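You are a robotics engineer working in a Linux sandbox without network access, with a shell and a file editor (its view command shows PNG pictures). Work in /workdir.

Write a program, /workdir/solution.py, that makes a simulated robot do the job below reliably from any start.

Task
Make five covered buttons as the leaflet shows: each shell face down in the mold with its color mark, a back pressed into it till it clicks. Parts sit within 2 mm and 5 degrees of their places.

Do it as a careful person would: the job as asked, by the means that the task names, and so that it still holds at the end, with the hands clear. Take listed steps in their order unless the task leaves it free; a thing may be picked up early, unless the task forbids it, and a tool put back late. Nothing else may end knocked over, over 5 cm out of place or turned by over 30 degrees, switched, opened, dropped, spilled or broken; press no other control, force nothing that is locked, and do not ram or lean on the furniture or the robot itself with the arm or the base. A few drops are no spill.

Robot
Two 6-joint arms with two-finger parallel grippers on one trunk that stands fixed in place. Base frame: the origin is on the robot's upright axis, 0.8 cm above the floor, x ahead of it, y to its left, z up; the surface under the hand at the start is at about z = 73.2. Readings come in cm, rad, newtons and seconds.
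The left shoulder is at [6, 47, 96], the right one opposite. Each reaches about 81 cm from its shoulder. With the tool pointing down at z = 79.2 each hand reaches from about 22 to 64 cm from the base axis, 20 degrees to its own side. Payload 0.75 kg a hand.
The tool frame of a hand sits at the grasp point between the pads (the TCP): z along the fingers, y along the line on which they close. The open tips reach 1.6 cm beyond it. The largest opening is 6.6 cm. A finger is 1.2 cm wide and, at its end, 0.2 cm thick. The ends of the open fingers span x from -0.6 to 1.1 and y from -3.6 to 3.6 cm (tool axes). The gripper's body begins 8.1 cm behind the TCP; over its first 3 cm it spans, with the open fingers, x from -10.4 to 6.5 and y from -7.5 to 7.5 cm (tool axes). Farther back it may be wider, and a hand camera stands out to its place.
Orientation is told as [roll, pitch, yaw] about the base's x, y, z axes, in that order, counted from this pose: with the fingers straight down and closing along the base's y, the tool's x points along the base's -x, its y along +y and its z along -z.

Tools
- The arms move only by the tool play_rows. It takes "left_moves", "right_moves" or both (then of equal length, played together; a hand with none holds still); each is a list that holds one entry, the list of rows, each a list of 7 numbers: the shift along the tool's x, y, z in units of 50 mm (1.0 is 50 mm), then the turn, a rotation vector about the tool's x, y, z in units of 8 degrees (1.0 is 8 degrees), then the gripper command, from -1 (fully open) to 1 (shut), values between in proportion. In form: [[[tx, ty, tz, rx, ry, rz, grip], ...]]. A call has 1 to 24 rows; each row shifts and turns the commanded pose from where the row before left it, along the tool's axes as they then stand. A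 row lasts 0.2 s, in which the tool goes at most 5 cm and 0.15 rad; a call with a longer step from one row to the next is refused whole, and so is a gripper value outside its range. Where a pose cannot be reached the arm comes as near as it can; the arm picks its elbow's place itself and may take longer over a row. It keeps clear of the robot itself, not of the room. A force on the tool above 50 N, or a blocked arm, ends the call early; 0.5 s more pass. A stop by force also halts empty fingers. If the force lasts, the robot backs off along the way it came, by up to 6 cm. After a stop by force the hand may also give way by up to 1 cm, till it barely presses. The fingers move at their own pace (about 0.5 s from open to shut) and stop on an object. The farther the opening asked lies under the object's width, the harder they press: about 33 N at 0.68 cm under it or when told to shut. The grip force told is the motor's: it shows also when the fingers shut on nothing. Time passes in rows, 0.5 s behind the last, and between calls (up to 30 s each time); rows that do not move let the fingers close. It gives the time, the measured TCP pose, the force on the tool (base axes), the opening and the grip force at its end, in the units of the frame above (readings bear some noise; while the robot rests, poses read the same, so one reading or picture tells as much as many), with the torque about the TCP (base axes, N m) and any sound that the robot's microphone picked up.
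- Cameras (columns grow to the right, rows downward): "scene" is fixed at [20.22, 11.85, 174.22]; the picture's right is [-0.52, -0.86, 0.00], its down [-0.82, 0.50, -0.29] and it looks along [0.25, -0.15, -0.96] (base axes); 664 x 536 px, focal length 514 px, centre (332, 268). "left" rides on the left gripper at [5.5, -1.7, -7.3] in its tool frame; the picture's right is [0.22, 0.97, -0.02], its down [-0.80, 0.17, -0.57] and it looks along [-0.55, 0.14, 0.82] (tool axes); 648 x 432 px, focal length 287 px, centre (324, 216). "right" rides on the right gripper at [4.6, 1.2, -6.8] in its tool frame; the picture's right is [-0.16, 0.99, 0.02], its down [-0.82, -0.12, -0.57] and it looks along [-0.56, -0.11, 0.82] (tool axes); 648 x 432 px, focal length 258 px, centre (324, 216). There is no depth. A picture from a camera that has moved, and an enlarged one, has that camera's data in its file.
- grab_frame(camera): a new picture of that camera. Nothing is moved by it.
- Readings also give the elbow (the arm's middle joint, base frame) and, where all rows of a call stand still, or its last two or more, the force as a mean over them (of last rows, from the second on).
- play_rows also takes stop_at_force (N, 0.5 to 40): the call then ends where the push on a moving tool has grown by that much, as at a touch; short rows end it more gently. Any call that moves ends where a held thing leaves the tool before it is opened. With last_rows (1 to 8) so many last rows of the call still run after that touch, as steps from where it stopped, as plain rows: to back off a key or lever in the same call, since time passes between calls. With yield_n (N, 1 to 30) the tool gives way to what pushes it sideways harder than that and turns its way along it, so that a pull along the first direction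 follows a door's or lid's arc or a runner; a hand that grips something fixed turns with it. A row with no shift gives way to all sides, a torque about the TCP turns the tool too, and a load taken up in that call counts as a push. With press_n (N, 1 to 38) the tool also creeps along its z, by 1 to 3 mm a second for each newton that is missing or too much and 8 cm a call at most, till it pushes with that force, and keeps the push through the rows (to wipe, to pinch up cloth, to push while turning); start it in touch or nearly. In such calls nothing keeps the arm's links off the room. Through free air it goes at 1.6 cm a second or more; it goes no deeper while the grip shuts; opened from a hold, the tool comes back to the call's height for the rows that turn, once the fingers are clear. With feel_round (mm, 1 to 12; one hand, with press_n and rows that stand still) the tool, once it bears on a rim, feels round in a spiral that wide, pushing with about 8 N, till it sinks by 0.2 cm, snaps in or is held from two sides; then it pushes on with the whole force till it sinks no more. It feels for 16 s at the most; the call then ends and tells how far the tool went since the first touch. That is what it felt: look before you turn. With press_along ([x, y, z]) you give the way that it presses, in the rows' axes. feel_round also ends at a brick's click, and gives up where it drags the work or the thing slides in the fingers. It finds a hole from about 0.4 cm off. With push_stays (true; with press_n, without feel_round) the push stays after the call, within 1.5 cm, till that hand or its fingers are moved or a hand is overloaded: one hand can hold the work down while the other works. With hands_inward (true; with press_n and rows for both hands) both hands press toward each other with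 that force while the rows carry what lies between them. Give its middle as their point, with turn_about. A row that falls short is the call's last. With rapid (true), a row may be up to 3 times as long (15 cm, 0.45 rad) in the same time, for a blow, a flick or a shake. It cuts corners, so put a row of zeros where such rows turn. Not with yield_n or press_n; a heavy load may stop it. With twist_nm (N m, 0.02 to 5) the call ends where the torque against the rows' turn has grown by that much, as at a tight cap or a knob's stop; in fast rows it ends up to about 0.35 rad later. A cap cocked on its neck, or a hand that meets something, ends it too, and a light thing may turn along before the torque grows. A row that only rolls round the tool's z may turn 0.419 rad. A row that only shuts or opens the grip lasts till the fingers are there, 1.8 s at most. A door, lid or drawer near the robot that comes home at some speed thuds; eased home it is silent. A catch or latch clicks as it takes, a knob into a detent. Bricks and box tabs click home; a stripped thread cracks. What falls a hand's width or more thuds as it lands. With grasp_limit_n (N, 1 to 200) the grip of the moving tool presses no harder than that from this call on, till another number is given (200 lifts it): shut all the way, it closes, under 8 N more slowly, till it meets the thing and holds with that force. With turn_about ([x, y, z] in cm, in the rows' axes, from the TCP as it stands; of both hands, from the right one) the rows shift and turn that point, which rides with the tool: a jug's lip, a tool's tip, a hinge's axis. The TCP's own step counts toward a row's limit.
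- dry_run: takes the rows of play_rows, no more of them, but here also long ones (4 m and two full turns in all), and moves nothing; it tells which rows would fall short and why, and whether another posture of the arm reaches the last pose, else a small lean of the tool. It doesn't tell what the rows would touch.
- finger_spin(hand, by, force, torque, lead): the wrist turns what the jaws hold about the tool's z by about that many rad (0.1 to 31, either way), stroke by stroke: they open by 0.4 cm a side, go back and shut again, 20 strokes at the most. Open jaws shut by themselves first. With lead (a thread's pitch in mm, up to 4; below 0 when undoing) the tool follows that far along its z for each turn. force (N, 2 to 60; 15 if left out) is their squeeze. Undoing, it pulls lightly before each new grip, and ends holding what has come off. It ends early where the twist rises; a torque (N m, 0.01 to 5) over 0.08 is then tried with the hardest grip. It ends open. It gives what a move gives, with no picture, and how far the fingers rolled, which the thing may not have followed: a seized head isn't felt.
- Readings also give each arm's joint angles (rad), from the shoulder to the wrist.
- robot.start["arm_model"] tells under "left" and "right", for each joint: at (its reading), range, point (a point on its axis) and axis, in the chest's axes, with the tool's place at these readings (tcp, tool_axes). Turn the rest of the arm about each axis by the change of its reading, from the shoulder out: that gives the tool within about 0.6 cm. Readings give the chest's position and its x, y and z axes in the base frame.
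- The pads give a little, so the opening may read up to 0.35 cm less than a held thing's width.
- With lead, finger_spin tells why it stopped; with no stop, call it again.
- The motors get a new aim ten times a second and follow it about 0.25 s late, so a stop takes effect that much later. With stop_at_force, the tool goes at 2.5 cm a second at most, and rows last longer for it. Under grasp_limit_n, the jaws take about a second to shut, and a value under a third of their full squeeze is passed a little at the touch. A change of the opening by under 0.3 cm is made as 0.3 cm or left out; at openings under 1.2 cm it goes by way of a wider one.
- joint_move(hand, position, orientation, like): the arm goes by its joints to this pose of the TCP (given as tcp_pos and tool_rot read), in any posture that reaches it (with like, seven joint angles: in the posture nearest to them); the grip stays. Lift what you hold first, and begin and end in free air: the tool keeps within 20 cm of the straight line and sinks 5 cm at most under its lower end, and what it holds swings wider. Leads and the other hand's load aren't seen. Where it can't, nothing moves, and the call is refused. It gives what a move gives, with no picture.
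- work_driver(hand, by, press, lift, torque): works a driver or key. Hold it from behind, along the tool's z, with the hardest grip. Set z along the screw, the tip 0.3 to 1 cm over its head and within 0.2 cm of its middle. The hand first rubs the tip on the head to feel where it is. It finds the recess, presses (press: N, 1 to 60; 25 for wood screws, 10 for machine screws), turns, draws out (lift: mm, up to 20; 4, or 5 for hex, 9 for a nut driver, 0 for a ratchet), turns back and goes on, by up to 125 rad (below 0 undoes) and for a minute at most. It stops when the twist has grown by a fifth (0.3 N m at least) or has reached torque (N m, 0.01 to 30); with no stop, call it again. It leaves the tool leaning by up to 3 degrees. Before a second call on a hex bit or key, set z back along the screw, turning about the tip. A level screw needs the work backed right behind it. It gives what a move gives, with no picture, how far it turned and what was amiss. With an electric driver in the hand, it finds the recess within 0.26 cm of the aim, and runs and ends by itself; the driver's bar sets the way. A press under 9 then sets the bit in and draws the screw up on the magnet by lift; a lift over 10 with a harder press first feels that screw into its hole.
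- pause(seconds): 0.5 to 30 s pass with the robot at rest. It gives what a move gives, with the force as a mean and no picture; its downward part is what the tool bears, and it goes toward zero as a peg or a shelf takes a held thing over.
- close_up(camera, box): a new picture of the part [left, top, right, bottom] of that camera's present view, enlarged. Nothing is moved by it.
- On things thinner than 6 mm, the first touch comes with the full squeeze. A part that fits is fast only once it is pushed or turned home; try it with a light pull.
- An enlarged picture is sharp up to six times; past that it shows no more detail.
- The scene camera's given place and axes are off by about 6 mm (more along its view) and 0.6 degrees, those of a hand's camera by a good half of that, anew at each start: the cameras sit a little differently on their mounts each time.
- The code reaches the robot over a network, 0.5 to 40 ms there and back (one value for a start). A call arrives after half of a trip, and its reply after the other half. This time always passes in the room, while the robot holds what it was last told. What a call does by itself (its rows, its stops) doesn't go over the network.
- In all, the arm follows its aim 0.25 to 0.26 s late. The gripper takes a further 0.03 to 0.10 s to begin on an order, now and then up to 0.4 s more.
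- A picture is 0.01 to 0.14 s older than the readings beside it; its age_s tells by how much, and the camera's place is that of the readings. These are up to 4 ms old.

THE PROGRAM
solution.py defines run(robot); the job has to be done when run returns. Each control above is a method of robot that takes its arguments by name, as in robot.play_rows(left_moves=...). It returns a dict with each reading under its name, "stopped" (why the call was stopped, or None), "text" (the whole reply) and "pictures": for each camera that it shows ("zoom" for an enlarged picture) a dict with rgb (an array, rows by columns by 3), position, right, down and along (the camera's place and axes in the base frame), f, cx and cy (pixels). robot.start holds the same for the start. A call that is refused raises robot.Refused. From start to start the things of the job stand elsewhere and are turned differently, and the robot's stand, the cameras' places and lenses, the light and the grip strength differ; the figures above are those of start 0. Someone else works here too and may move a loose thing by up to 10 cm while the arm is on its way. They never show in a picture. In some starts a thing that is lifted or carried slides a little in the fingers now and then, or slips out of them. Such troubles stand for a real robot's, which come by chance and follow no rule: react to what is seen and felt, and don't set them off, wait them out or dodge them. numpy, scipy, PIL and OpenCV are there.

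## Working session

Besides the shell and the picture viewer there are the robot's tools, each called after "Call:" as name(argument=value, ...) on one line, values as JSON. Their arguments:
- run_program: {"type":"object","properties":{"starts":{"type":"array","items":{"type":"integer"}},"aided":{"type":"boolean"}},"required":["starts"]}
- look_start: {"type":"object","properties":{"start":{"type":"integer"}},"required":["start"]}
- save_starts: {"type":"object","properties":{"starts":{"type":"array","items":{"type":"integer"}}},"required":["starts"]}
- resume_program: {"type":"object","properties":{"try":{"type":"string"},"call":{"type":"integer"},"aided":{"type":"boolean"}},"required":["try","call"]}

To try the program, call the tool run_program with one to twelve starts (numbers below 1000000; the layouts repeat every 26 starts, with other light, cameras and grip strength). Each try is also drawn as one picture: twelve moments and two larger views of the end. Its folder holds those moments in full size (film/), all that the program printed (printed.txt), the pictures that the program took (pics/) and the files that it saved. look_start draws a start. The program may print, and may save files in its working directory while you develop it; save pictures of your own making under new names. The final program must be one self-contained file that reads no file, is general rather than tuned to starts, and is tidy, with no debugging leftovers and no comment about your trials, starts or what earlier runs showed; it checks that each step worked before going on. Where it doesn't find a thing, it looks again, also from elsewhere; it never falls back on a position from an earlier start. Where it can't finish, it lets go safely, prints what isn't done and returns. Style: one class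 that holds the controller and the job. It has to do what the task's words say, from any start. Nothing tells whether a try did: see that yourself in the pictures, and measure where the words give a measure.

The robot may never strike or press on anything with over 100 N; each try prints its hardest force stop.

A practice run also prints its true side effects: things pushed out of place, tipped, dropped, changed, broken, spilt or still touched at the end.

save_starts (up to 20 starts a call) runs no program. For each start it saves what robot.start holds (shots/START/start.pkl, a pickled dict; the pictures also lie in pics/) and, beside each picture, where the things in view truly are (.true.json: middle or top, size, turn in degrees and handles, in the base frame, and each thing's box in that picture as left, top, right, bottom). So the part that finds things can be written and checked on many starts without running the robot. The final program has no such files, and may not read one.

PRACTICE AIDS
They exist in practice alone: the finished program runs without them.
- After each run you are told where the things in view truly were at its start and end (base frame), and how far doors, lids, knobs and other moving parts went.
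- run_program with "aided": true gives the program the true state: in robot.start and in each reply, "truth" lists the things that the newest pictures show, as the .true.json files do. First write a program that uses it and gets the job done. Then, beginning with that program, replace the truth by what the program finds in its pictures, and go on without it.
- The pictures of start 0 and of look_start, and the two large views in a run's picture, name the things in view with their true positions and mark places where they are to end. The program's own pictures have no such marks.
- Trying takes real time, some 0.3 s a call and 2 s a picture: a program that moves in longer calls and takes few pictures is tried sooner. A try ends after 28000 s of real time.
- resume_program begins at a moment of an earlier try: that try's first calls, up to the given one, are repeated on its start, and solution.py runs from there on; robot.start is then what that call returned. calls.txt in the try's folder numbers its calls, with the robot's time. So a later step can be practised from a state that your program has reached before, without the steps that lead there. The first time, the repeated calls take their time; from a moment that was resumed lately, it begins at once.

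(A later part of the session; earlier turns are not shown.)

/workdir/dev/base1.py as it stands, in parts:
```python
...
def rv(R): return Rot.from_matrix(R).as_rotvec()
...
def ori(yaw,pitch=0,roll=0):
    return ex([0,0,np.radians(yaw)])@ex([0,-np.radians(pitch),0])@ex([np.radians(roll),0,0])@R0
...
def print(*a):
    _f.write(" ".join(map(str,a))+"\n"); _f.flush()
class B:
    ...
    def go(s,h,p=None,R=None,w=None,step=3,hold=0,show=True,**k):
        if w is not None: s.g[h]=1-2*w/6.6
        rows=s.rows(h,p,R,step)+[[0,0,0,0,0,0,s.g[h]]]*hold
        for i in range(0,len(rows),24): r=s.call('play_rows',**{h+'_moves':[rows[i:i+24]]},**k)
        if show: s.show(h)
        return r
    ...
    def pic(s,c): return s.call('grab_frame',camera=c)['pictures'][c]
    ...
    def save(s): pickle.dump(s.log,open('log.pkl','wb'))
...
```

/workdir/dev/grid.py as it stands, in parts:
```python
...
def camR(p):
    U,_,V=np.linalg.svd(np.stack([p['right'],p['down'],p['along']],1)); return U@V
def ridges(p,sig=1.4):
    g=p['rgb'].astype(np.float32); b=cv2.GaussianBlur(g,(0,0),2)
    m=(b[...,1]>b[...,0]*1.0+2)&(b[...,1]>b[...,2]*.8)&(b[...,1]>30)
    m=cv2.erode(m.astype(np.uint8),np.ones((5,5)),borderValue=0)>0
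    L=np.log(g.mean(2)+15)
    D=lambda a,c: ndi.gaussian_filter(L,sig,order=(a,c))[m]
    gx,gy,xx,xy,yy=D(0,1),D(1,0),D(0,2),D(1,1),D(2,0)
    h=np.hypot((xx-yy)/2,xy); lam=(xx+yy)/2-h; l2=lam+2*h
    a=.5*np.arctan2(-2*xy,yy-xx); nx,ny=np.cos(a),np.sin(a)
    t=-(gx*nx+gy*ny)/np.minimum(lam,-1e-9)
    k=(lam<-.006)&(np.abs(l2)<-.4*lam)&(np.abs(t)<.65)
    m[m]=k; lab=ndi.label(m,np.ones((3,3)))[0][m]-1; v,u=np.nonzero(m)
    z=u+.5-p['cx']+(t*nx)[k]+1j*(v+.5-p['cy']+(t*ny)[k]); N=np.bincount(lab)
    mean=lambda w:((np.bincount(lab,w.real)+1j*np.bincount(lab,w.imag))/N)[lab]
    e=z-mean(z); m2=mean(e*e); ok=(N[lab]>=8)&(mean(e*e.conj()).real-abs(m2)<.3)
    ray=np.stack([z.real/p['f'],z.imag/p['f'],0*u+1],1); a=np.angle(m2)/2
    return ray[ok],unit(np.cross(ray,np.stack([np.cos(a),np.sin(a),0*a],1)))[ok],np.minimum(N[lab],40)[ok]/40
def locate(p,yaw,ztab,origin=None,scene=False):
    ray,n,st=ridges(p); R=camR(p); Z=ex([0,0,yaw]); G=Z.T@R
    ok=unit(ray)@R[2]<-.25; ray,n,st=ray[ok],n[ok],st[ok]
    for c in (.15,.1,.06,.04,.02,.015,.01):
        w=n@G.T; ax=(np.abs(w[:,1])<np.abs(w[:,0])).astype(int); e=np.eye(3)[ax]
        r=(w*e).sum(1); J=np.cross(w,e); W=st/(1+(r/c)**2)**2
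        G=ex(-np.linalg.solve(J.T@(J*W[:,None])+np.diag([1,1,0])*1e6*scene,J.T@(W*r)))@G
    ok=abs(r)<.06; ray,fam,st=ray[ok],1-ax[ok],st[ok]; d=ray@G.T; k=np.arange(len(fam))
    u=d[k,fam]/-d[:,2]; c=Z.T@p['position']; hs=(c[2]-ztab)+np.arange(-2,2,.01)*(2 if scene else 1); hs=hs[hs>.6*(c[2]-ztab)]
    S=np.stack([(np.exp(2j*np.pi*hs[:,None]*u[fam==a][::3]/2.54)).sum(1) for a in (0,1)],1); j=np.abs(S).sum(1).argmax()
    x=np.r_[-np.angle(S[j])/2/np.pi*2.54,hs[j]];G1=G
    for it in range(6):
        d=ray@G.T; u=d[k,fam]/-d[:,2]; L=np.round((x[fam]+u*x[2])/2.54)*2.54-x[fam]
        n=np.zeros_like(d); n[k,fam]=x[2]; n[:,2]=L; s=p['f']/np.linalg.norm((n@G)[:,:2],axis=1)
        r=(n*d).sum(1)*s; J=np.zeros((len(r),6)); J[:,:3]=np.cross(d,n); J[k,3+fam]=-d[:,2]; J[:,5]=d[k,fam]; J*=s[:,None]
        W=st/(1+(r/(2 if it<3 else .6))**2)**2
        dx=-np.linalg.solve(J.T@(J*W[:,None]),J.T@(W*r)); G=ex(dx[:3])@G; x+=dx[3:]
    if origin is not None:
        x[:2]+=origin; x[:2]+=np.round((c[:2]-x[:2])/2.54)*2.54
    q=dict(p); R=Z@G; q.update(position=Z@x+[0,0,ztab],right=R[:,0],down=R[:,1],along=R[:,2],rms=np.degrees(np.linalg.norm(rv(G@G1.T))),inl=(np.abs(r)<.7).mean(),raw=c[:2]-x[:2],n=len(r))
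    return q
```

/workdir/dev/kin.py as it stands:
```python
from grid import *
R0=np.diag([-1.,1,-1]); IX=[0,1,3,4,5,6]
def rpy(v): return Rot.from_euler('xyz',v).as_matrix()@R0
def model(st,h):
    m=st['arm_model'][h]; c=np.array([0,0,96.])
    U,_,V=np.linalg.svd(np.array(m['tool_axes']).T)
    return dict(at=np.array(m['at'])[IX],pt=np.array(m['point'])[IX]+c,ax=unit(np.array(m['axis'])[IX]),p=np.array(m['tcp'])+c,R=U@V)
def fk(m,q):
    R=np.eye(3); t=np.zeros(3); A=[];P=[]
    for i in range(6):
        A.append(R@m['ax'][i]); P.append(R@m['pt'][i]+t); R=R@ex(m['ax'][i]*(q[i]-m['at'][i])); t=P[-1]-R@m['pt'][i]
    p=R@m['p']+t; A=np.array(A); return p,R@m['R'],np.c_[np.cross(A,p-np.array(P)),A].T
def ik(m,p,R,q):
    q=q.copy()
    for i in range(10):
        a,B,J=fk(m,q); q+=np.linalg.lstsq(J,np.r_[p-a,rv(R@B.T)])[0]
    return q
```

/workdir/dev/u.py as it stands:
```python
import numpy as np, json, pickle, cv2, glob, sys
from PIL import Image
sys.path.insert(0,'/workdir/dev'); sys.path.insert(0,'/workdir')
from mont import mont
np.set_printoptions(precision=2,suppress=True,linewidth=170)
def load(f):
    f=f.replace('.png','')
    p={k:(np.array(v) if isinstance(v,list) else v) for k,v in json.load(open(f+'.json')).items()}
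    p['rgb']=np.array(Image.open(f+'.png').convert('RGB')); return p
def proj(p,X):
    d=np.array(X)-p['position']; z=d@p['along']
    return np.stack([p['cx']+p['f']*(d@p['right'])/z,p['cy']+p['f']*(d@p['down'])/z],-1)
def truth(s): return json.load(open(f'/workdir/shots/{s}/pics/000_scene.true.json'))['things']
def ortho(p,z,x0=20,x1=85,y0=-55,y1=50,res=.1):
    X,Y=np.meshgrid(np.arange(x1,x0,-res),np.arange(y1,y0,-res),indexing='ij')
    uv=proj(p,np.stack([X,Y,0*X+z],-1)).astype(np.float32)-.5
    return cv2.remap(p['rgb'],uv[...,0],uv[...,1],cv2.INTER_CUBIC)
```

View /workdir/v/a.png

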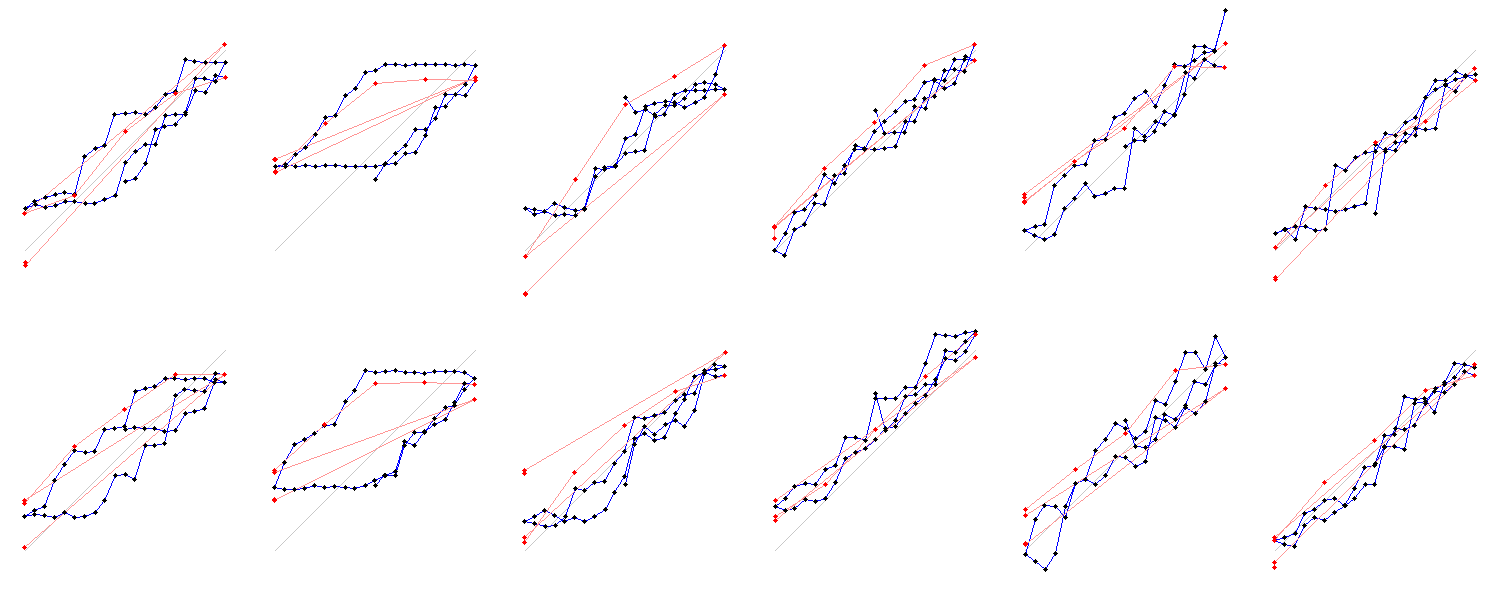

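```bash
cd /workdir; cat dev/base1.py > solution.py; cat >> solution.py <<'E'
def run(robot):
    b=B(robot); h='right'
    b.go('left',[30,45,100],ori(-45))
    P=[34,-15,92]
    for pitch in (0,10,20,30,40,30,20,10,0,-10,-20,-30,-20,-10,0):
        b.go(h,P,ori(45,pitch),hold=3); b.pic(h)
    for roll in (8,16,24,12,0,-8,-16,-24,-12,0):
        b.go(h,P,ori(45,0,roll),hold=3); b.pic(h)
    for yaw in (47,50,55,53,51,49,45,90,135,180,210,180,135,90,45,0,-45,-90,-45,0):
        b.go(h,P,ori(yaw),hold=3); b.pic(h)
    for P in ([30,0,85],[45,-8,85],[55,-25,85],[40,-40,85],[30,-25,80],[30,-25,100]):
        b.go(h,P,ori(0),hold=3); b.pic(h)
    b.save()
E
python3 - <<'E'
s=open('dev/grid.py').read()
s=s.replace("np.minimum(N[lab],40)[ok]/40","np.minimum(N[lab],40)[ok]/40,-lam[k][ok]")
s=s.replace("ray,n,st=ridges(p)","ray,n,st,bo=ridges(p)").replace("ray,n,st=ray[ok],n[ok],st[ok]","ray,n,st,bo=ray[ok],n[ok],st[ok],bo[ok]").replace("ray,fam,st=ray[ok],1-ax[ok],st[ok]","ray,fam,st,bo=ray[ok],1-ax[ok],st[ok],bo[ok]")
s=s.replace("b[...,0]*1.0+2","b[...,0]*1.1+2")
s=s.replace("    if origin is not None:","""    idx=np.round((L+x[fam])/2.54).astype(int)%6
    for a in (0,1):
        kk=(fam==a)&(abs(r)<.7); x[a]-=2.54*(np.bincount(idx[kk],bo[kk],6)/(np.bincount(idx[kk],None,6)+20)).argmax()
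    if origin is not None:""").replace("np.round((c[:2]-x[:2])/2.54)*2.54","np.round((c[:2]-x[:2])/15.24)*15.24")
open('dev/grid.py','w').write(s)
E
```

```text
(no output)
```

Call:
run_program(starts=[0])

```text
start 0: the program ran to its end; ended at 95 s after 103 calls; force stops 0; side effects: none; picture: runs/007_start0/film.png
truly, at the start (base frame, cm): mold block middle [45.6, 4.1, 74.6], turned -76.0 degrees; button shell middle [44.6, 33.1, 75.3], turned -76.0 degrees; button shell middle [38.3, 22.8, 75.3], turned -76.0 degrees; button shell middle [53.7, 30.1, 75.3], turned -76.0 degrees; button shell middle [36.3, 31.1, 75.3], turned -76.0 degrees; button shell middle [46.6, 24.8, 75.3], turned -76.0 degrees; small button back middle [65.1, -27.9, 74.8], turned -143.0 degrees; medium button back middle [62.0, -24.3, 74.8], turned -79.0 degrees; large button back middle [44.4, -16.2, 74.8], turned 115.0 degrees; medium button back middle [45.7, -28.7, 74.4], turned -116.0 degrees; small button back middle [54.5, -30.2, 74.8], turned -58.0 degrees; shell board middle [44.6, 31.1, 74.0], turned -76.0 degrees; backs board middle [57.3, -20.3, 73.7], turned -76.0 degrees
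truly, at the end (base frame, cm): mold block middle [45.6, 4.1, 74.6], turned -76.0 degrees; button shell middle [44.6, 33.1, 75.3], turned -76.0 degrees; button shell middle [38.3, 22.8, 75.3], turned -76.0 degrees; button shell middle [53.7, 30.1, 75.3], turned -76.0 degrees; button shell middle [36.3, 31.1, 75.3], turned -76.0 degrees; button shell middle [46.6, 24.8, 75.3], turned -76.0 degrees; small button back middle [65.1, -27.9, 74.8], turned -143.0 degrees; medium button back middle [62.0, -24.3, 74.8], turned -79.0 degrees; large button back middle [44.4, -16.2, 74.8], turned 115.0 degrees; medium button back middle [45.7, -28.7, 74.4], turned -116.0 degrees; small button back middle [54.5, -30.2, 74.8], turned -58.0 degrees; folded yellow t-shirt middle [36.3, 59.0, 76.3], turned -75.0 degrees; folded yellow t-shirt middle [37.1, 59.6, 74.2], turned -78.0 degrees; shell board middle [44.6, 31.1, 74.0], turned -76.0 degrees; backs board middle [57.3, -20.3, 73.7], turned -76.0 degrees; yellow t-shirt middle [67.8, 50.8, 76.8], its own corners (two of the hem, then the upper outer ends) [[75.4, 53.1, 73.8], [68.6, 50.6, 73.7], [60.7, 59.2, 73.7], [75.0, 44.6, 73.7]], the middle of its top edge [59.1, 51.0, 74.1], 20% lying open
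```

```bash
cd /workdir; cat > dev/dv.py <<'E'
from kin import *
for row,d in enumerate(sorted(glob.glob('runs/*'))[-1:]):
    s=int(d.split('start')[1]); st=pickle.load(open(f'shots/{s}/start.pkl','rb')); L=pickle.load(open(d+'/log.pkl','rb'))
    t=truth(s)[0]; yaw=np.radians(t['yaw']+90); z=t['foot_top_z'][0];org=locate(load(f'shots/{s}/pics/000_scene'),yaw,z,scene=True)['raw']
    h='right'; m=model(st,h); pics=sorted(glob.glob(d+'/pics/*right.png'))[1:]
    p0=st['pictures'][h]; tc=camR(p0).T@(np.array(st[h+'_tcp_pos'])-p0['position'])
    for e in L[1:]:
        r=e['last']; q=np.array(r[h+'_joint angles'])[IX]
        if e['name']=='grab_frame':
            p=load(pics.pop(0)); g=locate(p,yaw,z,org); tt=g['position']+camR(g)@tc; J=fk(m,q)[2]; e6=np.r_[tt-r[h+'_tcp_pos'],rv(camR(g)@camR(p).T)]
            print(q,e6[:3],np.degrees(e6[3:]).round(1),np.degrees(np.linalg.solve(J,e6)).round(1))
E
python3 dev/dv.py
```

```text
[ 0.85  0.29  1.63 -0.    1.21  0.07] [ 0.14 -0.19 -0.17] [-4.1 -4.   5.8] [ 2.4  0.3 -0.1 -6.1  0.2 -1.3]
[ 0.85  0.22  1.8  -0.02  0.97  0.08] [ 0.01 -0.05 -0.21] [-4.1 -4.1  6.3] [ 2.4  0.3  0.  -6.2  0.1 -1.3]
[ 0.86  0.13  1.95 -0.04  0.73  0.11] [-0.2   0.17 -0.25] [-4.2 -4.2  6.5] [ 2.4  0.4  0.1 -6.4 -0.  -1.1]
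[ 0.87  0.06  2.09 -0.1   0.48  0.16] [-0.48  0.48 -0.3 ] [-4.2 -4.4  6.7] [ 2.4  0.5  0.2 -6.9 -0.3 -0.6]
[ 0.88  0.02  2.23 -0.33  0.23  0.4 ] [-0.77  0.83 -0.32] [-4.2 -4.4  6.9] [ 2.4  0.6  0.1 -9.3 -0.3  1.8]
[ 0.88  0.04  2.1  -0.1   0.48  0.17] [-0.44  0.48 -0.3 ] [-4.2 -4.4  6.7] [ 2.4  0.5  0.1 -6.9 -0.2 -0.6]
[ 0.86  0.11  1.96 -0.04  0.73  0.1 ] [-0.18  0.18 -0.24] [-4.2 -4.3  6.4] [ 2.4  0.4  0.  -6.4 -0.  -1.1]
[ 0.86  0.19  1.81 -0.02  0.97  0.09] [ 0.01 -0.04 -0.19] [-4.1 -4.2  6.2] [ 2.4  0.3  0.  -6.2  0.1 -1.2]
[ 0.85  0.29  1.65 -0.    1.2   0.07] [ 0.15 -0.21 -0.15] [-4.  -4.   5.9] [ 2.3  0.2 -0.  -6.1  0.2 -1.3]
[0.85 0.41 1.48 0.01 1.43 0.06] [ 0.23 -0.27 -0.1 ] [-3.9 -3.8  5.6] [ 2.3  0.2 -0.2 -6.   0.3 -1.4]
[0.85 0.53 1.31 0.01 1.65 0.06] [ 0.23 -0.29 -0.07] [-3.8 -3.7  5.2] [ 2.3  0.2 -0.2 -5.9  0.4 -1.4]
[0.84 0.67 1.12 0.03 1.88 0.06] [ 0.15 -0.23 -0.05] [-3.6 -3.5  4.8] [ 2.3  0.2 -0.3 -5.9  0.5 -1.4]
[0.84 0.56 1.29 0.02 1.66 0.06] [ 0.2  -0.3  -0.09] [-3.8 -3.6  5.3] [ 2.3  0.2 -0.2 -5.9  0.4 -1.4]
[0.84 0.43 1.47 0.01 1.43 0.06] [ 0.23 -0.29 -0.12] [-3.9 -3.8  5.6] [ 2.3  0.2 -0.1 -6.   0.3 -1.4]
[ 0.85  0.32  1.63 -0.    1.21  0.07] [ 0.17 -0.21 -0.17] [-4. -4.  6.] [ 2.3  0.3 -0.1 -6.1  0.2 -1.4]
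[ 0.79  0.32  1.65  0.15  1.2  -0.05] [-0.02 -0.36 -0.39] [-4.  -3.9  6.1] [ 2.3  0.2 -0.1 -6.1  0.2 -1.4]
[ 0.73  0.32  1.65  0.29  1.21 -0.16] [-0.22 -0.48 -0.6 ] [-4.  -3.8  6.1] [ 2.2  0.1  0.  -6.   0.1 -1.5]
[ 0.66  0.33  1.65  0.44  1.24 -0.28] [-0.41 -0.57 -0.8 ] [-4.  -3.7  6.1] [ 2.2  0.1 -0.1 -6.   0.2 -1.6]
[ 0.75  0.32  1.66  0.22  1.2  -0.12] [-0.11 -0.43 -0.49] [-4.  -3.8  6.1] [ 2.3  0.2 -0.1 -6.1  0.2 -1.4]
[0.85 0.32 1.65 0.   1.2  0.06] [ 0.17 -0.22 -0.16] [-4. -4.  6.] [ 2.3  0.3 -0.1 -6.1  0.2 -1.4]
[ 0.92  0.32  1.64 -0.15  1.22  0.19] [ 0.3  -0.02  0.07] [-3.9 -4.1  5.9] [ 2.3  0.3 -0.1 -6.1  0.2 -1.3]
[ 0.98  0.33  1.63 -0.28  1.25  0.29] [0.36 0.17 0.27] [-3.9 -4.2  5.7] [ 2.4  0.4 -0.1 -6.1  0.3 -1.2]
[ 1.04  0.36  1.61 -0.42  1.31  0.39] [5.31 1.62 0.46] [-3.7 -4.2  5.7] [-2.3  6.6 -9.8 -6.5  1.8 -6.7]
[ 0.95  0.35  1.61 -0.22  1.25  0.24] [0.32 0.07 0.17] [-3.9 -4.1  5.8] [ 2.4  0.3 -0.  -6.1  0.2 -1.2]
[ 0.85  0.32  1.63 -0.01  1.2   0.07] [ 0.16 -0.19 -0.17] [-4.  -4.   5.9] [ 2.3  0.3 -0.1 -6.1  0.2 -1.3]
[ 0.85  0.32  1.63 -0.01  1.2   0.04] [ 0.17 -0.2  -0.16] [-4.  -4.   5.9] [ 2.3  0.3 -0.1 -6.1  0.2 -1.4]
[ 0.85  0.32  1.63 -0.01  1.2  -0.01] [ 0.18 -0.22 -0.15] [-4.  -4.   5.9] [ 2.3  0.3 -0.1 -6.1  0.2 -1.4]
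[ 0.85  0.32  1.63 -0.    1.2  -0.1 ] [ 0.18 -0.25 -0.15] [-4.  -4.   5.9] [ 2.2  0.2 -0.  -6.1  0.2 -1.4]
[ 0.85  0.32  1.63 -0.    1.2  -0.07] [ 0.18 -0.24 -0.16] [-4.  -3.9  5.9] [ 2.3  0.3 -0.1 -6.1  0.2 -1.4]
[ 0.85  0.32  1.63 -0.01  1.2  -0.04] [ 0.18 -0.23 -0.16] [-4.  -4.   5.9] [ 2.3  0.3 -0.1 -6.1  0.2 -1.4]
[ 0.85  0.32  1.63 -0.01  1.2  -0.  ] [ 0.16 -0.2  -0.18] [-4. -4.  6.] [ 2.3  0.3 -0.  -6.1  0.1 -1.4]
[0.85 0.32 1.63 0.   1.2  0.06] [ 0.15 -0.21 -0.16] [-4.  -4.   5.9] [ 2.3  0.2 -0.  -6.1  0.2 -1.3]
[ 0.85  0.31  1.64 -0.01  1.2  -0.71] [ 0.28 -0.45 -0.13] [-4.  -3.9  5.9] [ 2.   0.1  0.2 -6.   0.2 -1.7]
[ 0.85  0.31  1.64 -0.01  1.2  -1.49] [ 0.56 -0.53 -0.1 ] [-4.  -3.8  5.9] [ 1.6  0.3 -0.3 -5.9  0.5 -2.2]
[ 0.85  0.31  1.64 -0.01  1.2  -2.28] [ 0.82 -0.39 -0.09] [-4.1 -3.7  5.9] [ 1.4  0.9 -1.1 -6.   0.9 -2.3]
[ 0.85  0.31  1.64 -0.01  1.2  -2.8 ] [ 0.89 -0.21 -0.1 ] [-4.2 -3.8  5.9] [ 1.6  1.2 -1.7 -6.   1.1 -2.1]
[ 0.85  0.31  1.64 -0.01  1.2  -2.29] [ 0.81 -0.38 -0.09] [-4.1 -3.8  5.9] [ 1.5  0.9 -1.1 -6.   0.8 -2.2]
[ 0.85  0.31  1.64 -0.01  1.2  -1.5 ] [ 0.57 -0.53 -0.11] [-4.  -3.8  6. ] [ 1.5  0.3 -0.3 -5.9  0.5 -2.2]
[ 0.85  0.31  1.64 -0.    1.2  -0.72] [ 0.29 -0.44 -0.12] [-4.  -3.9  6. ] [ 1.9  0.1  0.1 -6.   0.2 -1.8]
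[ 0.85  0.31  1.64 -0.    1.2   0.07] [ 0.14 -0.2  -0.17] [-4. -4.  6.] [ 2.3  0.3 -0.  -6.1  0.2 -1.3]
[ 0.85  0.31  1.64 -0.    1.2   0.85] [ 0.22  0.08 -0.18] [-4.1 -4.1  6. ] [ 2.6  0.7 -0.7 -6.2  0.4 -1.1]
[ 0.85  0.31  1.64 -0.    1.2   1.64] [ 0.47  0.2  -0.18] [-4.1 -4.   6. ] [ 2.4  1.2 -1.5 -6.2  0.7 -1.2]
[ 0.85  0.31  1.64 -0.    1.2   2.42] [ 0.74  0.14 -0.17] [-4.2 -3.9  6. ] [ 2.1  1.5 -2.  -6.2  1.  -1.5]
[ 0.85  0.31  1.64 -0.    1.2   1.64] [ 0.47  0.21 -0.19] [-4.2 -4.   6. ] [ 2.4  1.3 -1.5 -6.2  0.8 -1.2]
[ 0.85  0.31  1.64 -0.01  1.2   0.86] [ 0.22  0.08 -0.2 ] [-4.1 -4.1  6. ] [ 2.6  0.7 -0.7 -6.2  0.4 -1.1]
[ 1.1   0.72  1.19 -0.01  1.24  1.09] [-0.03  0.23 -0.27] [-3.1 -4.9  5.7] [ 2.3  1.  -1.2 -6.1  0.7 -1.3]
[ 0.79  0.83  0.97 -0.    1.34  0.79] [-0.06  0.19 -0.21] [-4.5 -4.   5.1] [ 2.4  0.7 -1.  -6.2  0.6 -1.3]
[0.42 0.78 1.11 0.01 1.28 0.42] [-0.05  0.17 -0.1 ] [-5.5 -2.2  5.6] [ 2.4  0.3 -0.4 -6.2  0.3 -1.2]
[0.2  0.21 2.07 0.01 0.88 0.19] [ 0.06 -0.08 -0.03] [-4.7 -0.9  7.6] [ 2.7  0.2 -0.2 -6.3  0.2 -0.8]
[0.74 0.25 2.2  0.   0.69 0.74] [ 0.08  0.16 -0.19] [-3.3 -2.5  8.3] [ 2.7  0.7 -0.6 -6.5  0.3 -0.6]
[ 0.75 -0.07  1.88  0.    1.35  0.75] [ 0.46 -0.2  -0.1 ] [-4.6 -3.9  5.2] [ 2.9  0.6 -0.5 -6.2  0.2 -0.8]
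```

```bash
mkdir -p /workdir/src; cd /workdir; cat > src/00_head.py <<'E'
"""Makes five covered buttons: shells into their molds, backs pressed into the shells.

Lengths are in cm and poses are 4 x 4 matrices. The world frame is the ruled cutting mat: z = 0 on
the mat, x and y along its lines. Every hand picture is registered to these lines, which keeps both
arms calibrated. The "hand" frame has the tool's axes and lies between the very tips of the fingers.
"""
from itertools import product
from types import SimpleNamespace as Record

import cv2
import numpy as np
from scipy import ndimage
from scipy.spatial.transform import Rotation

E
cat > src/01_const.py <<'E'
# The mat
CELL, CELLS_PER_BOLD_LINE, MAT_HEIGHT = 2.54, 6, 74.0

# The robot
JOINTS = [0, 1, 3, 4, 5, 6]                 # the third of the seven readings is a fixed joint
FINE_JOINTS = [1, 3, 4]                     # shoulder and wrist make the last millimetres
LAG_RISING = np.array([.003, .007, .006, .003, .006, .005])         # command minus angle, by friction
LAG_FALLING = np.array([-.003, -.023, -.005, -.003, -.008, -.005])
STIFFNESS = np.array([270, 270, 270, 70, 70, 70]) * 100.0           # N cm / rad
OPEN, TIP_BEYOND_TCP = 6.6, 1.6
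DOWN = np.diag([-1.0, 1, -1, 1])
UP = np.array([0, 0, 1.0])
E
cat > src/10_math.py <<'E'


def norm(v):
    return np.linalg.norm(v, axis=-1)


def unit(v):
    return v / (norm(v)[..., None] + 1e-12)


def pose(shift=(0, 0, 0), turn=(0, 0, 0)):
    """The pose with this position and rotation vector."""
    T = np.eye(4)
    T[:3, :3], T[:3, 3] = cv2.Rodrigues(np.array(turn, float))[0], shift
    return T


def turn_of(T):
    return Rotation.from_matrix(T[:3, :3]).as_rotvec()


def spin(angle):
    return pose(turn=(0, 0, angle))


def inverse(T):
    return np.linalg.inv(T)


def apply(T, points):
    return np.asarray(points) @ T[:3, :3].T + T[:3, 3]


def nudged(T, step):
    """T shifted by step[:3] and turned about its own origin by step[3:], both in the outer axes."""
    moved = pose(turn=step[3:]) @ T
    moved[:3, 3] = T[:3, 3] + step[:3]
    return moved


def gap(A, B):
    """The step that nudges A into B."""
    return np.r_[B[:3, 3] - A[:3, 3], turn_of(B[:3, :3] @ A[:3, :3].T)]


def raised(T, height):
    return pose(UP * height) @ T


def tilt_of(T):
    return np.arccos(np.clip(T[2, 2], -1, 1))


def yaw_of(T):
    return np.arctan2(T[1, 0], T[0, 0])


def project(view, points):
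    local = apply(inverse(view.pose), points)
    return view.centre + view.f * local[..., :2] / np.maximum(local[..., 2:], 0.1)


def robust_step(jacobian, residual, weight, width, damping=1e-6):
    """One Gauss-Newton step that disregards residuals far beyond the width."""
    weighted = jacobian.T * (weight / (1 + (residual / width) ** 2) ** 2)
    return -np.linalg.solve(weighted @ jacobian + damping * np.eye(len(weighted)), weighted @ residual)


class ButtonMaker:
E
cat > src/20_arm.py <<'E'

    # ------------------------------------------------------------------ arms

    def make_arm(self, name):
        start = self.robot.start
        model, chest = start["arm_model"][name], np.array(start["chest position"])
        arm = Record(name=name, side=1 if name == "left" else -1, opening=OPEN, load=None,
                     zero=np.array(model["at"])[JOINTS], limits=np.array(model["range"])[JOINTS],
                     points=np.array(model["point"])[JOINTS] + chest, axes=unit(np.array(model["axis"])[JOINTS]),
                     tool=pose(model["tcp"] + chest, turn_of(np.array(model["tool_axes"]).T)))
        arm.mount = inverse(arm.tool) @ self.as_view(start["pictures"][name]).pose
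        arm.eye = pose((0, 0, -TIP_BEYOND_TCP)) @ arm.mount
        # What the readings miss: joint offsets, a shift of the stand, a shift and turn of the camera.
        arm.error = np.zeros(15)
        arm.doubt = np.diag([.04, .02, .02, .07, .05, .05] + [1.2] * 3 + [.3] * 3 + [.008] * 3) ** 2
        arm.seen_at = arm.zero
        self.adopt_reading(arm)
        return arm

    @staticmethod
    def forward(arm, q):
        """The tool's pose as the robot reckons it, and its Jacobian."""
        T, axes, points = np.eye(4), np.empty((6, 3)), np.empty((6, 3))
        for i in range(6):
            axes[i], points[i] = T[:3, :3] @ arm.axes[i], apply(T, arm.points[i])
            T = T @ pose(turn=arm.axes[i] * (q[i] - arm.zero[i]))
            T[:3, 3] = points[i] - T[:3, :3] @ arm.points[i]
        T = T @ arm.tool
        return T, np.vstack([np.cross(axes, T[:3, 3] - points).T, axes.T])

    def true_forward(self, arm, q):
        """The hand's calibrated pose on the mat, and its Jacobian."""
        tool, J = self.forward(arm, q + arm.error[:6])
        tool = pose(arm.error[6:9]) @ self.base @ tool
        hand = tool @ nudged(arm.mount, arm.error[9:]) @ inverse(arm.eye)
        shifts, turns = self.base[:3, :3] @ J[:3], self.base[:3, :3] @ J[3:]
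        return hand, np.vstack([shifts + np.cross(turns.T, hand[:3, 3] - tool[:3, 3]).T, turns])

    @staticmethod
    def solve(forward, arm, goal, q):
        """Joint angles near q for the goal, and by how much they miss it."""
        scale = np.array([1, 1, 1, 20, 20, 20.0])
        for _ in range(25):
            T, J = forward(arm, q)
            miss, J = gap(T, goal) * scale, J * scale[:, None]
            if norm(miss) < 1e-3:
                break
            step = np.linalg.solve(J.T @ J + (0.01 + norm(miss)) * np.eye(6), J.T @ miss)
            q = q + step / max(1, np.abs(step).max() / 0.4)
        return q, norm(miss)

    def read_tool(self, arm):
        turn = Rotation.from_euler("xyz", self.reading[arm.name + "_tool_rot"]).as_rotvec()
        return pose(self.reading[arm.name + "_tcp_pos"], turn) @ DOWN

    def joints(self, arm, tool=None):
        """The joint angles, refined by the finer reading of the tool's pose."""
        rough = np.array(self.reading[arm.name + "_joint angles"])[JOINTS]
        return self.solve(self.forward, arm, self.read_tool(arm) if tool is None else tool, rough)[0]

    def hand(self, arm):
        return self.true_forward(arm, self.joints(arm))[0]

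    def width(self, arm):
        return self.reading[arm.name + "_gripper_width"]

    def adopt_reading(self, arm):
        arm.sent, arm.aim = self.read_tool(arm), self.joints(arm)

    def shoulder(self, arm):
        return apply(self.base, arm.points[1]) + arm.error[6:9]

    def posture(self, arm, hand):
        """Elbow-up joint angles for a hand pose, or None where it is out of comfortable reach."""
        wrist = apply(hand, (0, 0, -TIP_BEYOND_TCP - norm(arm.tool[:3, 3] - arm.points[4])))
        out = wrist - self.shoulder(arm)
        if norm(out) > norm(arm.points[2] - arm.points[1]) + norm(arm.points[4] - arm.points[2]) - 0.7:
            return None
        bearing = np.arctan2(out[1], out[0])
        roll = (bearing - yaw_of(hand @ DOWN) + np.pi) % (2 * np.pi) - np.pi
        seed = np.array([-arm.side * (bearing - yaw_of(self.base)), 0.7, 1.3, 0, 1.1, -arm.side * roll])
        q, miss = self.solve(self.true_forward, arm, hand, seed)
        inside = np.all((q > arm.limits[:, 0] + 0.1) & (q < arm.limits[:, 1] - 0.1))
        return q if miss < 0.01 and inside and q[4] > 0.3 else None

    def play(self, arm, aims, rest=1):
        """Sends the arm through these commanded joint angles, a row each. False if it was stopped."""
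        aims = list(aims) + [aims[-1]] * rest
        for first in range(0, len(aims), 24):
            rows = []
            for arm.aim in aims[first:first + 24]:
                tool = self.forward(arm, arm.aim)[0]
                step, arm.sent = inverse(arm.sent) @ tool, tool
                row = np.r_[step[:3, 3] / 5, turn_of(step) / np.radians(8), 1 - 2 * arm.opening / OPEN]
                rows.append(np.round(row, 7).tolist())
            self.reading = self.robot.play_rows(**{arm.name + "_moves": [rows]})
            self.clicked |= "click" in self.reading["text"]
            if self.reading["stopped"]:
                self.adopt_reading(arm)
                return False
        return True

    def glide(self, arm, aim, pace=3.5, rest=1):
        """Takes the command along a straight line to the aim, by pace cm a row at most."""
        begin, end = arm.sent[:3, 3], self.forward(arm, aim)[0][:3, 3]
        count = int(norm(end - begin) / pace) + 1
        while True:
            shares = np.linspace(0, 1, count + 1)[:, None]
            seeds = arm.aim + shares * (aim - arm.aim)
            tools = [self.forward(arm, q)[0] for q in seeds]
            widest = max(norm(gap(a, b)[3:]) for a, b in zip(tools, tools[1:]))
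            if widest < 0.14:
                break
            count = int(count * widest / 0.14) + 1
        for tool, share in zip(tools, shares):
            tool[:3, 3] = begin + share * (end - begin)
        way = [self.solve(self.forward, arm, tool, q) + (q,) for tool, q in zip(tools[1:-1], seeds[1:-1])]
        straight = all(miss < 0.05 for _, miss, _ in way)
        if not straight and max(norm(np.diff([self.forward(arm, q)[0][:3, 3] for q in seeds], axis=0))) > 4.8:
            return self.glide(arm, aim, pace / 2, rest)
        return self.play(arm, [exact if straight else q for exact, _, q in way] + [aim], rest)

    def move(self, arm, hand, pace=3.5, rest=1):
        """Moves the hand to a pose, leading each joint by its friction."""
        goal, now = self.posture(arm, hand), self.joints(arm)
        if goal is None:
            raise RuntimeError(f"the {arm.name} arm cannot reach that far")
        lead = np.clip(arm.aim - now + 4 * (goal - now), LAG_FALLING, LAG_RISING)
        return self.glide(arm, goal + lead, pace, rest)

    def settle(self, arm, hand, sideways=0.04, vertical=0.06, tries=8):
        """Brings the fingertips the last millimetres to a pose. False if the arm was stopped."""
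        for _ in range(tries):
            q = self.joints(arm)
            now, J = self.true_forward(arm, q)
            miss = hand[:3, 3] - now[:3, 3]
            if norm(miss[:2]) < sideways and abs(miss[2]) < vertical:
                break
            step = np.zeros(6)
            step[FINE_JOINTS] = 0.8 * np.linalg.solve(J[:3, FINE_JOINTS], miss)
            if abs(step[1] * J[2, 1]) < vertical / 2:
                step[1] = 0
            else:
                lead = arm.aim[1] - q[1]
                taken_up = max(lead, LAG_RISING[1] - .004) if step[1] > 0 else min(lead, LAG_FALLING[1] + .004)
                step[1] += taken_up - lead
            if not self.glide(arm, arm.aim + step, 0.6, rest=0):
                return False
        return True

    def grip(self, arm, opening, rows=2):
        arm.opening = float(np.clip(opening, 0, OPEN))
        return self.play(arm, [arm.aim], rows - 1)
E
cat > src/30_mat.py <<'E'

    # ------------------------------------------------------------------ cameras and the mat

    @staticmethod
    def as_view(picture):
        axes = np.stack([picture["right"], picture["down"], picture["along"]], axis=1)
        return Record(rgb=np.asarray(picture["rgb"]), pose=pose(picture["position"], turn_of(axes)),
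                      f=picture["f"], centre=np.array([picture["cx"], picture["cy"]]) - 0.5, hidden=None)

    @staticmethod
    def mat_lines(view):
        """Points on light, straight lines on green: their rays, line planes, weights and boldness."""
        red, green, blue = cv2.split(cv2.GaussianBlur(view.rgb.astype(np.float32), (0, 0), 2))
        mat = (green > 1.1 * red + 2) & (green > 0.8 * blue) & (green > 30)
        mat = cv2.erode(mat.astype(np.uint8), np.ones((5, 5)), borderValue=0) > 0
        light = np.log(view.rgb.mean(axis=2, dtype=np.float32) + 15)
        gx, gy, xx, xy, yy = (ndimage.gaussian_filter(light, 1.4, order=order)[mat]
                              for order in ((0, 1), (1, 0), (0, 2), (1, 1), (2, 0)))
        spread = np.hypot((xx - yy) / 2, xy)
        bold = spread - (xx + yy) / 2
        across = np.exp(0.5j * np.arctan2(-2 * xy, yy - xx))
        offset = (gx * across.real + gy * across.imag) / np.maximum(bold, 1e-9)
        ridge = (bold > 0.006) & (np.abs(2 * spread - bold) < 0.4 * bold) & (np.abs(offset) < 0.65)
        mat[mat] = ridge
        piece = ndimage.label(mat, np.ones((3, 3)))[0][mat] - 1
        length = np.bincount(piece)[piece]

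        def piece_mean(z):
            return (np.bincount(piece, z.real) + 1j * np.bincount(piece, z.imag))[piece] / length

        rows, columns = np.nonzero(mat)
        spot = columns - view.centre[0] + 1j * (rows - view.centre[1]) + (offset * across)[ridge]
        arm = spot - piece_mean(spot)
        along = piece_mean(arm ** 2)
        rays = np.stack([spot.real, spot.imag, np.full(len(spot), view.f)], axis=1) / view.f
        angle = np.angle(along) / 2
        planes = unit(np.cross(rays, np.stack([np.cos(angle), np.sin(angle), 0 * angle], axis=1)))
        keep = (length >= 8) & (piece_mean(arm * arm.conj()).real - np.abs(along) < 0.3)
        keep &= unit(rays) @ view.pose[2, :3] < -0.2
        return rays[keep], planes[keep], np.minimum(length[keep], 40) / 40, bold[ridge][keep]

    def register(self, view, lines, turn_doubt, shift_doubt):
        """The camera's pose by the mat's lines, starting from view.pose; None if they do not tell it."""
        rays, planes, weight, bold = lines
        if len(rays) < 200:
            return None
        T = view.pose
        for width in np.geomspace(max(2 * turn_doubt, 0.02), 0.01, 7):
            normals = planes @ T[:3, :3].T
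            axis = (np.abs(normals[:, 0]) < np.abs(normals[:, 1])).astype(int)
            run = np.eye(3)[1 - axis]
            slant = (normals * run).sum(axis=1)
            if turn_doubt > 0.012:
                T = nudged(T, np.r_[0, 0, 0, robust_step(np.cross(normals, run), slant, weight, width)])
        rays, axis, weight, bold = (values[np.abs(slant) < 0.06] for values in (rays, axis, weight, bold))
        if np.bincount(axis, minlength=2).min() < 60:
            return None
        across = np.eye(3)[axis]
        sight = rays @ T[:3, :3].T
        slope = (sight * across).sum(axis=1) / -sight[:, 2]
        heights = T[2, 3] + np.linspace(-1, 1, 301) * min(0.3 + 3 * shift_doubt, 0.25 * T[2, 3])
        beats = np.stack([np.exp(2j * np.pi / CELL * np.outer(heights, slope[axis == a][::3])).sum(axis=1)
                          for a in (0, 1)], axis=1)
        best = np.abs(beats).sum(axis=1).argmax()
        phase = -np.angle(beats[best]) / (2 * np.pi) * CELL
        T = pose(np.r_[(phase - T[:2, 3] + CELL / 2) % CELL - CELL / 2, heights[best] - T[2, 3]]) @ T
        for width in (3, 2, 2, 1, 0.6, 0.6):
            sight = rays @ T[:3, :3].T
            outward, foot = (sight * across).sum(axis=1), T[axis, 3]
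            number = np.round((foot - outward / sight[:, 2] * T[2, 3]) / CELL)
            normals = across * T[2, 3] + np.outer(number * CELL - foot, UP)
            pixels = view.f / norm((normals @ T[:3, :3])[:, :2])
            miss = (normals * sight).sum(axis=1) * pixels
            J = np.hstack([np.outer(outward, UP) - across * sight[:, 2:], np.cross(sight, normals)])
            T = nudged(T, robust_step(J * pixels[:, None], miss, weight, width))
        good = np.abs(miss) < 0.7
        if good.mean() < 0.6 or min(len(set(number[good & (axis == a)])) for a in (0, 1)) < 3:
            return None
        if shift_doubt > 0.35:
            n = CELLS_PER_BOLD_LINE
            for a in (0, 1):
                mine = good & (axis == a)
                kind = number[mine].astype(int) % n
                boldest = (np.bincount(kind, bold[mine], n) / (np.bincount(kind, None, n) + 20)).argmax()
                T[a, 3] -= ((boldest + n // 2) % n - n // 2) * CELL
        return T

    def find_mat(self):
        """The pose of the robot's base on the mat, from whichever camera sees enough of its lines."""
        for name in ("scene", "left", "right"):
            view = self.as_view(self.robot.start["pictures"][name])
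            told, lines = view.pose, self.mat_lines(view)
            normals = lines[1] @ told[:3, :3].T
            yaw = np.angle(np.sum(lines[2] * np.exp(4j * np.arctan2(normals[:, 1], normals[:, 0])))) / 4
            for turn, turn_doubt in product((0, .01, -.01, .02, -.02), (0.01 if name == "scene" else 0.08,)):
                view.pose = raised(spin(turn - yaw) @ told, -MAT_HEIGHT)
                found = self.register(view, lines, turn_doubt, 1.3)
                if found is not None:
                    base = spin(yaw_of(found @ inverse(told)))
                    return pose(np.r_[(found - base @ told)[:2, 3], -MAT_HEIGHT]) @ base
        raise RuntimeError("the cutting mat is not in view")

    def calibrate(self, arm, view):
        """Registers a hand picture to the mat and updates the arm's error from it (Kalman filter)."""
        q = self.joints(arm, view.pose @ inverse(arm.mount))
        travel = min(norm(q - arm.seen_at), 1.0) + 0.01
        doubt = arm.doubt + travel * np.diag([.002] * 6 + [.06] * 3 + [0] * 6) ** 2
        before = arm.error

        def camera(error):
            arm.error = error
            return self.true_forward(arm, q)[0] @ arm.eye

        def linearised(error):
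            others = [camera(error + 1e-4 * e) for e in np.eye(15)]
            T = camera(error)
            return T, np.array([gap(T, other) for other in others]).T / 1e-4

        view.pose, H = linearised(before)
        noise = np.diag([.01] * 3 + [.0006] * 3) ** 2
        spread = np.sqrt(np.diag(H @ doubt @ H.T + noise))
        found = self.register(view, self.mat_lines(view), spread[3:].max(), spread[:3].max())
        view.sure = found is not None and bool(np.all(np.abs(gap(view.pose, found)) < 5 * spread + ([.1] * 3 + [.004] * 3)))
        if view.sure:
            for _ in range(3):
                T, H = linearised(arm.error)
                gain = doubt @ H.T @ inverse(H @ doubt @ H.T + noise)
                arm.error = before + gain @ (gap(T, found) + H @ (arm.error - before))
            arm.doubt, arm.seen_at, view.pose = doubt - gain @ H @ doubt, q, found

    def look(self, arm):
        """A picture from the hand's camera, with its true pose."""
        view = self.as_view(self.robot.grab_frame(camera=arm.name)["pictures"][arm.name])
        self.calibrate(arm, view)
        self.mask_fingers(arm, view)
        return view

    def zoom(self, arm, wide, centre, radius):
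        """An enlarged picture of a ball about the centre; the arm still stands as for the wide picture."""
        size = np.array(wide.rgb.shape[1::-1])
        outline = project(wide, centre + radius * np.vstack([np.eye(3), -np.eye(3)]))
        share = np.clip((np.ptp(outline, axis=0) / size).max(), 1 / 6, 1)
        if share > 0.85:
            return wide
        span = np.round(size * share).astype(int)
        corner = np.clip(project(wide, centre) - span / 2, 0, size - span).astype(int)
        reply = self.robot.close_up(camera=arm.name, box=np.r_[corner, corner + span].tolist())
        view = self.as_view(reply["pictures"]["zoom"])
        view.pose = self.true_forward(arm, self.joints(arm, view.pose @ inverse(arm.mount)))[0] @ arm.eye
        self.mask_fingers(arm, view)
        return view
E
cat > dev/tail.py <<'E'


import pickle, time, traceback
np.set_printoptions(precision=2, suppress=True, linewidth=170)
_f = open("log.txt", "w") if __name__ != "lib" else None
def log(*a):
    if _f is None: return print(*a)
    _f.write(" ".join(f"{x:.2f}" if isinstance(x, (float, np.floating)) else str(x) for x in a) + "\n"); _f.flush()
def ori(p, yaw=0, pitch=0, roll=0):
    return pose(p) @ spin(np.radians(yaw)) @ pose(turn=(0, -np.radians(pitch), 0)) @ pose(turn=(np.radians(roll), 0, 0)) @ DOWN
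def show(T): return f"{T[:3,3]} yaw {np.degrees(yaw_of(T)):.1f} tilt {np.degrees(tilt_of(T)):.1f}"
class Counter:
    def __init__(s, robot): s._r = robot; s.n = 0; s.start = robot.start; s.Refused = robot.Refused; s.truth = robot.start.get("truth")
    def __getattr__(s, name):
        def f(**k):
            r = getattr(s._r, name)(**k); s.n += 1
            s.truth = r.get("truth", s.truth)
            extra = [l for l in r["text"].split("\n") if name == "play_rows" and l.split(":")[0] not in s.start and "allow" not in l and "mean force" not in l]
            if r["stopped"] or extra: log("  !! call", s.n, r["stopped"], [e for e in extra if e != r["stopped"]])
            return r
        return f
class Logged(ButtonMaker):
    def __init__(s, robot):
        s.views = {}
        super().__init__(Counter(robot))
    def keep(s, arm, v):
        v.n = s.robot.n
        s.views[v.n] = dict(pose=v.pose.copy(), f=v.f, centre=v.centre, arm=arm.name, width=s.width(arm), eye=arm.eye.copy(), truth=s.robot.truth)
    def look(s, arm):
        pred = s.hand(arm) @ arm.eye
        v = super().look(arm); s.keep(arm, v); g = gap(pred, v.pose)
        if not v.sure or norm(g[:3]) > .12: log("  look", v.n, arm.name, "sure", v.sure, g[:3], np.degrees(g[3:]))
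        return v
    def zoom(s, arm, wide, c, r):
        v = super().zoom(arm, wide, c, r)
        if v is not wide: s.keep(arm, v)
        return v
    def dump(s): pickle.dump(dict(views=s.views, base=s.base, arms=s.arms, start={k: v for k, v in s.robot.start.items()}), open("views.pkl", "wb"))
E
cat > dev/stub.py <<'E'
    def __init__(self, robot):
        self.robot, self.reading, self.clicked = robot, robot.start, False
        self.base = self.find_mat()
        self.arms = [self.make_arm("left"), self.make_arm("right")]
    def mask_fingers(self, arm, view): pass
E
cat > dev/exp1.py <<'E'
def run(robot):
    b=Logged(robot); L,R=b.arms
    T=[apply(b.base,t['centre']) for t in robot.start['truth']]; zt=robot.start['truth'][0]['foot_top_z'][0]-74
    T=[t-[0,0,zt] for t in T]; B=lambda *p: apply(b.base,(p[0],p[1],74+p[2]))
    try:
        for a in b.arms: b.look(a)
        for a in (R,L):
            for p,y,pi in [((32,20,24),0,-10),((38,30,20),-70,-20),((40,25,15),30,10),((28,40,20),-45,0)]:
                b.move(a,ori(B(p[0],p[1]*a.side,p[2]),y*a.side,pi)); v=b.look(a)
            log(a.error, np.sqrt(np.diag(a.doubt)))
        rng=np.random.default_rng(0)
        for k in range(10):
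            a=L; G=ori(T[0]+[rng.uniform(-3,3),rng.uniform(0,10),6],rng.uniform(-40,0),25)
            b.move(a,raised(G,3)); b.move(a,raised(G,1),pace=1); out=[]
            for g in (raised(G,.5),G):
                for i in range(8):
                    e=gap(g,b.hand(a))*10; out.append('%.1f/%.1f'%(norm(e[:2]),e[2])); n=b.robot.n
                    b.settle(a,g,tries=1)
                    if n==b.robot.n: break
                out.append('|')
            log(*out,np.degrees(e[3:]/10))
        def shot(a,H,X,r):
            b.move(a,H,rest=2); v=b.look(a); z=b.zoom(a,v,X,r); log('view',z.n,X)
        for y in (11,5.6,0):
            X=T[0]+[1,y,1.4]
            shot(L,ori(X+[0,0,3],-30,20),X,2.8); shot(L,ori(X+[0,0,3],-40,38),X,2.8)
        shot(L,ori(T[0]+[0,3,10],110,-30),T[0]+[1,8,1.4],5); shot(L,ori(T[0]+[0,3,10],110,-30),T[0]+[1,0,1.4],5)
        b.move(L,ori(T[0]+[0,10,12],0,10))
        for i,r in ((5,1.8),(2,2.3),(3,2.8)):
            X=T[i]; b.move(L,ori(X+[0,0,5]))
            for y,pi in ((0,0),(-30,40),(-80,-10 if i==3 else -25)): shot(L,ori(X+[0,0,2],y,pi),X,r)
        b.move(L,ori(B(28,15,12)))
        for w in (6.6,4,2,.5):
            b.grip(L,w,3); v=b.look(L); log('finger',b.zoom(L,v,b.hand(L)[:3,3],w/2+.8).n,b.width(L))
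        b.move(L,ori(B(28,40,20),-45))
        for i,r in ((10,1.6),(7,2),(8,2.5)):
            X=T[i]; b.move(R,ori(X+[0,0,6],20,10))
            for y,pi in ((20,10),(30,40),(170,-25)): shot(R,ori(X+[0,0,2.5],y,pi),X,r)
        b.move(R,ori(B(28,-15,12)))
        for w in (6.6,4,2,.5):
            b.grip(R,w,3); v=b.look(R); log('finger',b.zoom(R,v,b.hand(R)[:3,3],w/2+.8).n,b.width(R))
    except Exception: log(traceback.format_exc())
    b.dump()
E
cat src/0*.py src/10_math.py dev/stub.py src/20_arm.py src/30_mat.py dev/tail.py dev/exp1.py > solution.py
python3 - <<'E'
import pickle,types,time,json
import numpy as np
g={'__name__':'lib'}; exec(open('solution.py').read(),g); globals().update(g)
for s in range(32):
    r=types.SimpleNamespace(start=pickle.load(open(f'shots/{s}/start.pkl','rb')))
    t=time.time(); b=ButtonMaker(r); out=[]
    for a in b.arms:
        v=b.as_view(r.start['pictures'][a.name]); p=b.hand(a); b.calibrate(a,v); out+=[v.sure,round(float(norm(gap(p,b.hand(a))[:3])),1)]
    T=json.load(open(f'shots/{s}/pics/000_scene.true.json'))['things']
    print(s,*out,end=' | ')
    if s in(7,23,3): print([t['size'] for t in T[:9]])
E
```

```text
0 True 1.0 True 0.8 | 1 True 1.6 True 2.2 | 2 True 1.3 True 1.2 | 3 True 1.1 True 1.0 | [[28.2, 9.0, 2.9], [2.9, 2.9, 1.1], [3.8, 3.8, 1.1], [4.8, 4.8, 1.1], [3.8, 3.8, 1.1], [2.9, 2.9, 1.1], [2.3, 2.3, 1.3], [3.2, 3.2, 1.3], [4.2, 4.2, 1.3]]
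4 True 1.4 True 0.4 | 5 True 0.7 True 1.6 | 6 True 2.1 True 4.4 | 7 True 1.0 True 0.5 | [[26.1, 8.4, 2.7], [2.7, 2.7, 1.0], [3.5, 3.5, 1.0], [4.5, 4.5, 1.0], [3.5, 3.5, 1.0], [2.7, 2.7, 1.0], [2.2, 2.2, 1.2], [3.0, 3.0, 1.2], [3.9, 3.9, 1.2]]
8 True 0.3 True 1.8 | 9 True 0.6 True 0.7 | 10 True 1.5 True 1.2 | 11 True 0.7 True 0.9 | 12 True 1.4 True 0.4 | 13 True 1.2 True 0.3 | 14 True 0.9 True 0.6 | 15 True 1.4 True 1.2 | 16 True 1.3 True 1.3 | 17 True 2.0 True 1.8 | 18 True 2.7 True 1.3 | 19 True 1.6 True 1.1 | 20 True 0.8 True 0.7 | 21 True 0.7 True 0.6 | 22 True 0.9 True 1.3 | 23 True 0.7 True 1.8 | [[30.1, 9.7, 3.1], [3.1, 3.1, 1.2], [4.1, 4.1, 1.2], [5.2, 5.2, 1.2], [4.1, 4.1, 1.2], [3.1, 3.1, 1.2], [2.5, 2.5, 1.4], [3.4, 3.4, 1.4], [4.5, 4.5, 1.4]]
24 True 0.7 True 0.5 | 25 True 0.3 True 1.2 | 26 True 1.2 True 0.6 | 27 True 0.5 True 1.2 | 28 True 1.3 True 0.7 | 29 True 1.0 True 1.2 | 30 True 1.8 True 1.2 | 31 True 0.5 True 1.7 | 
```

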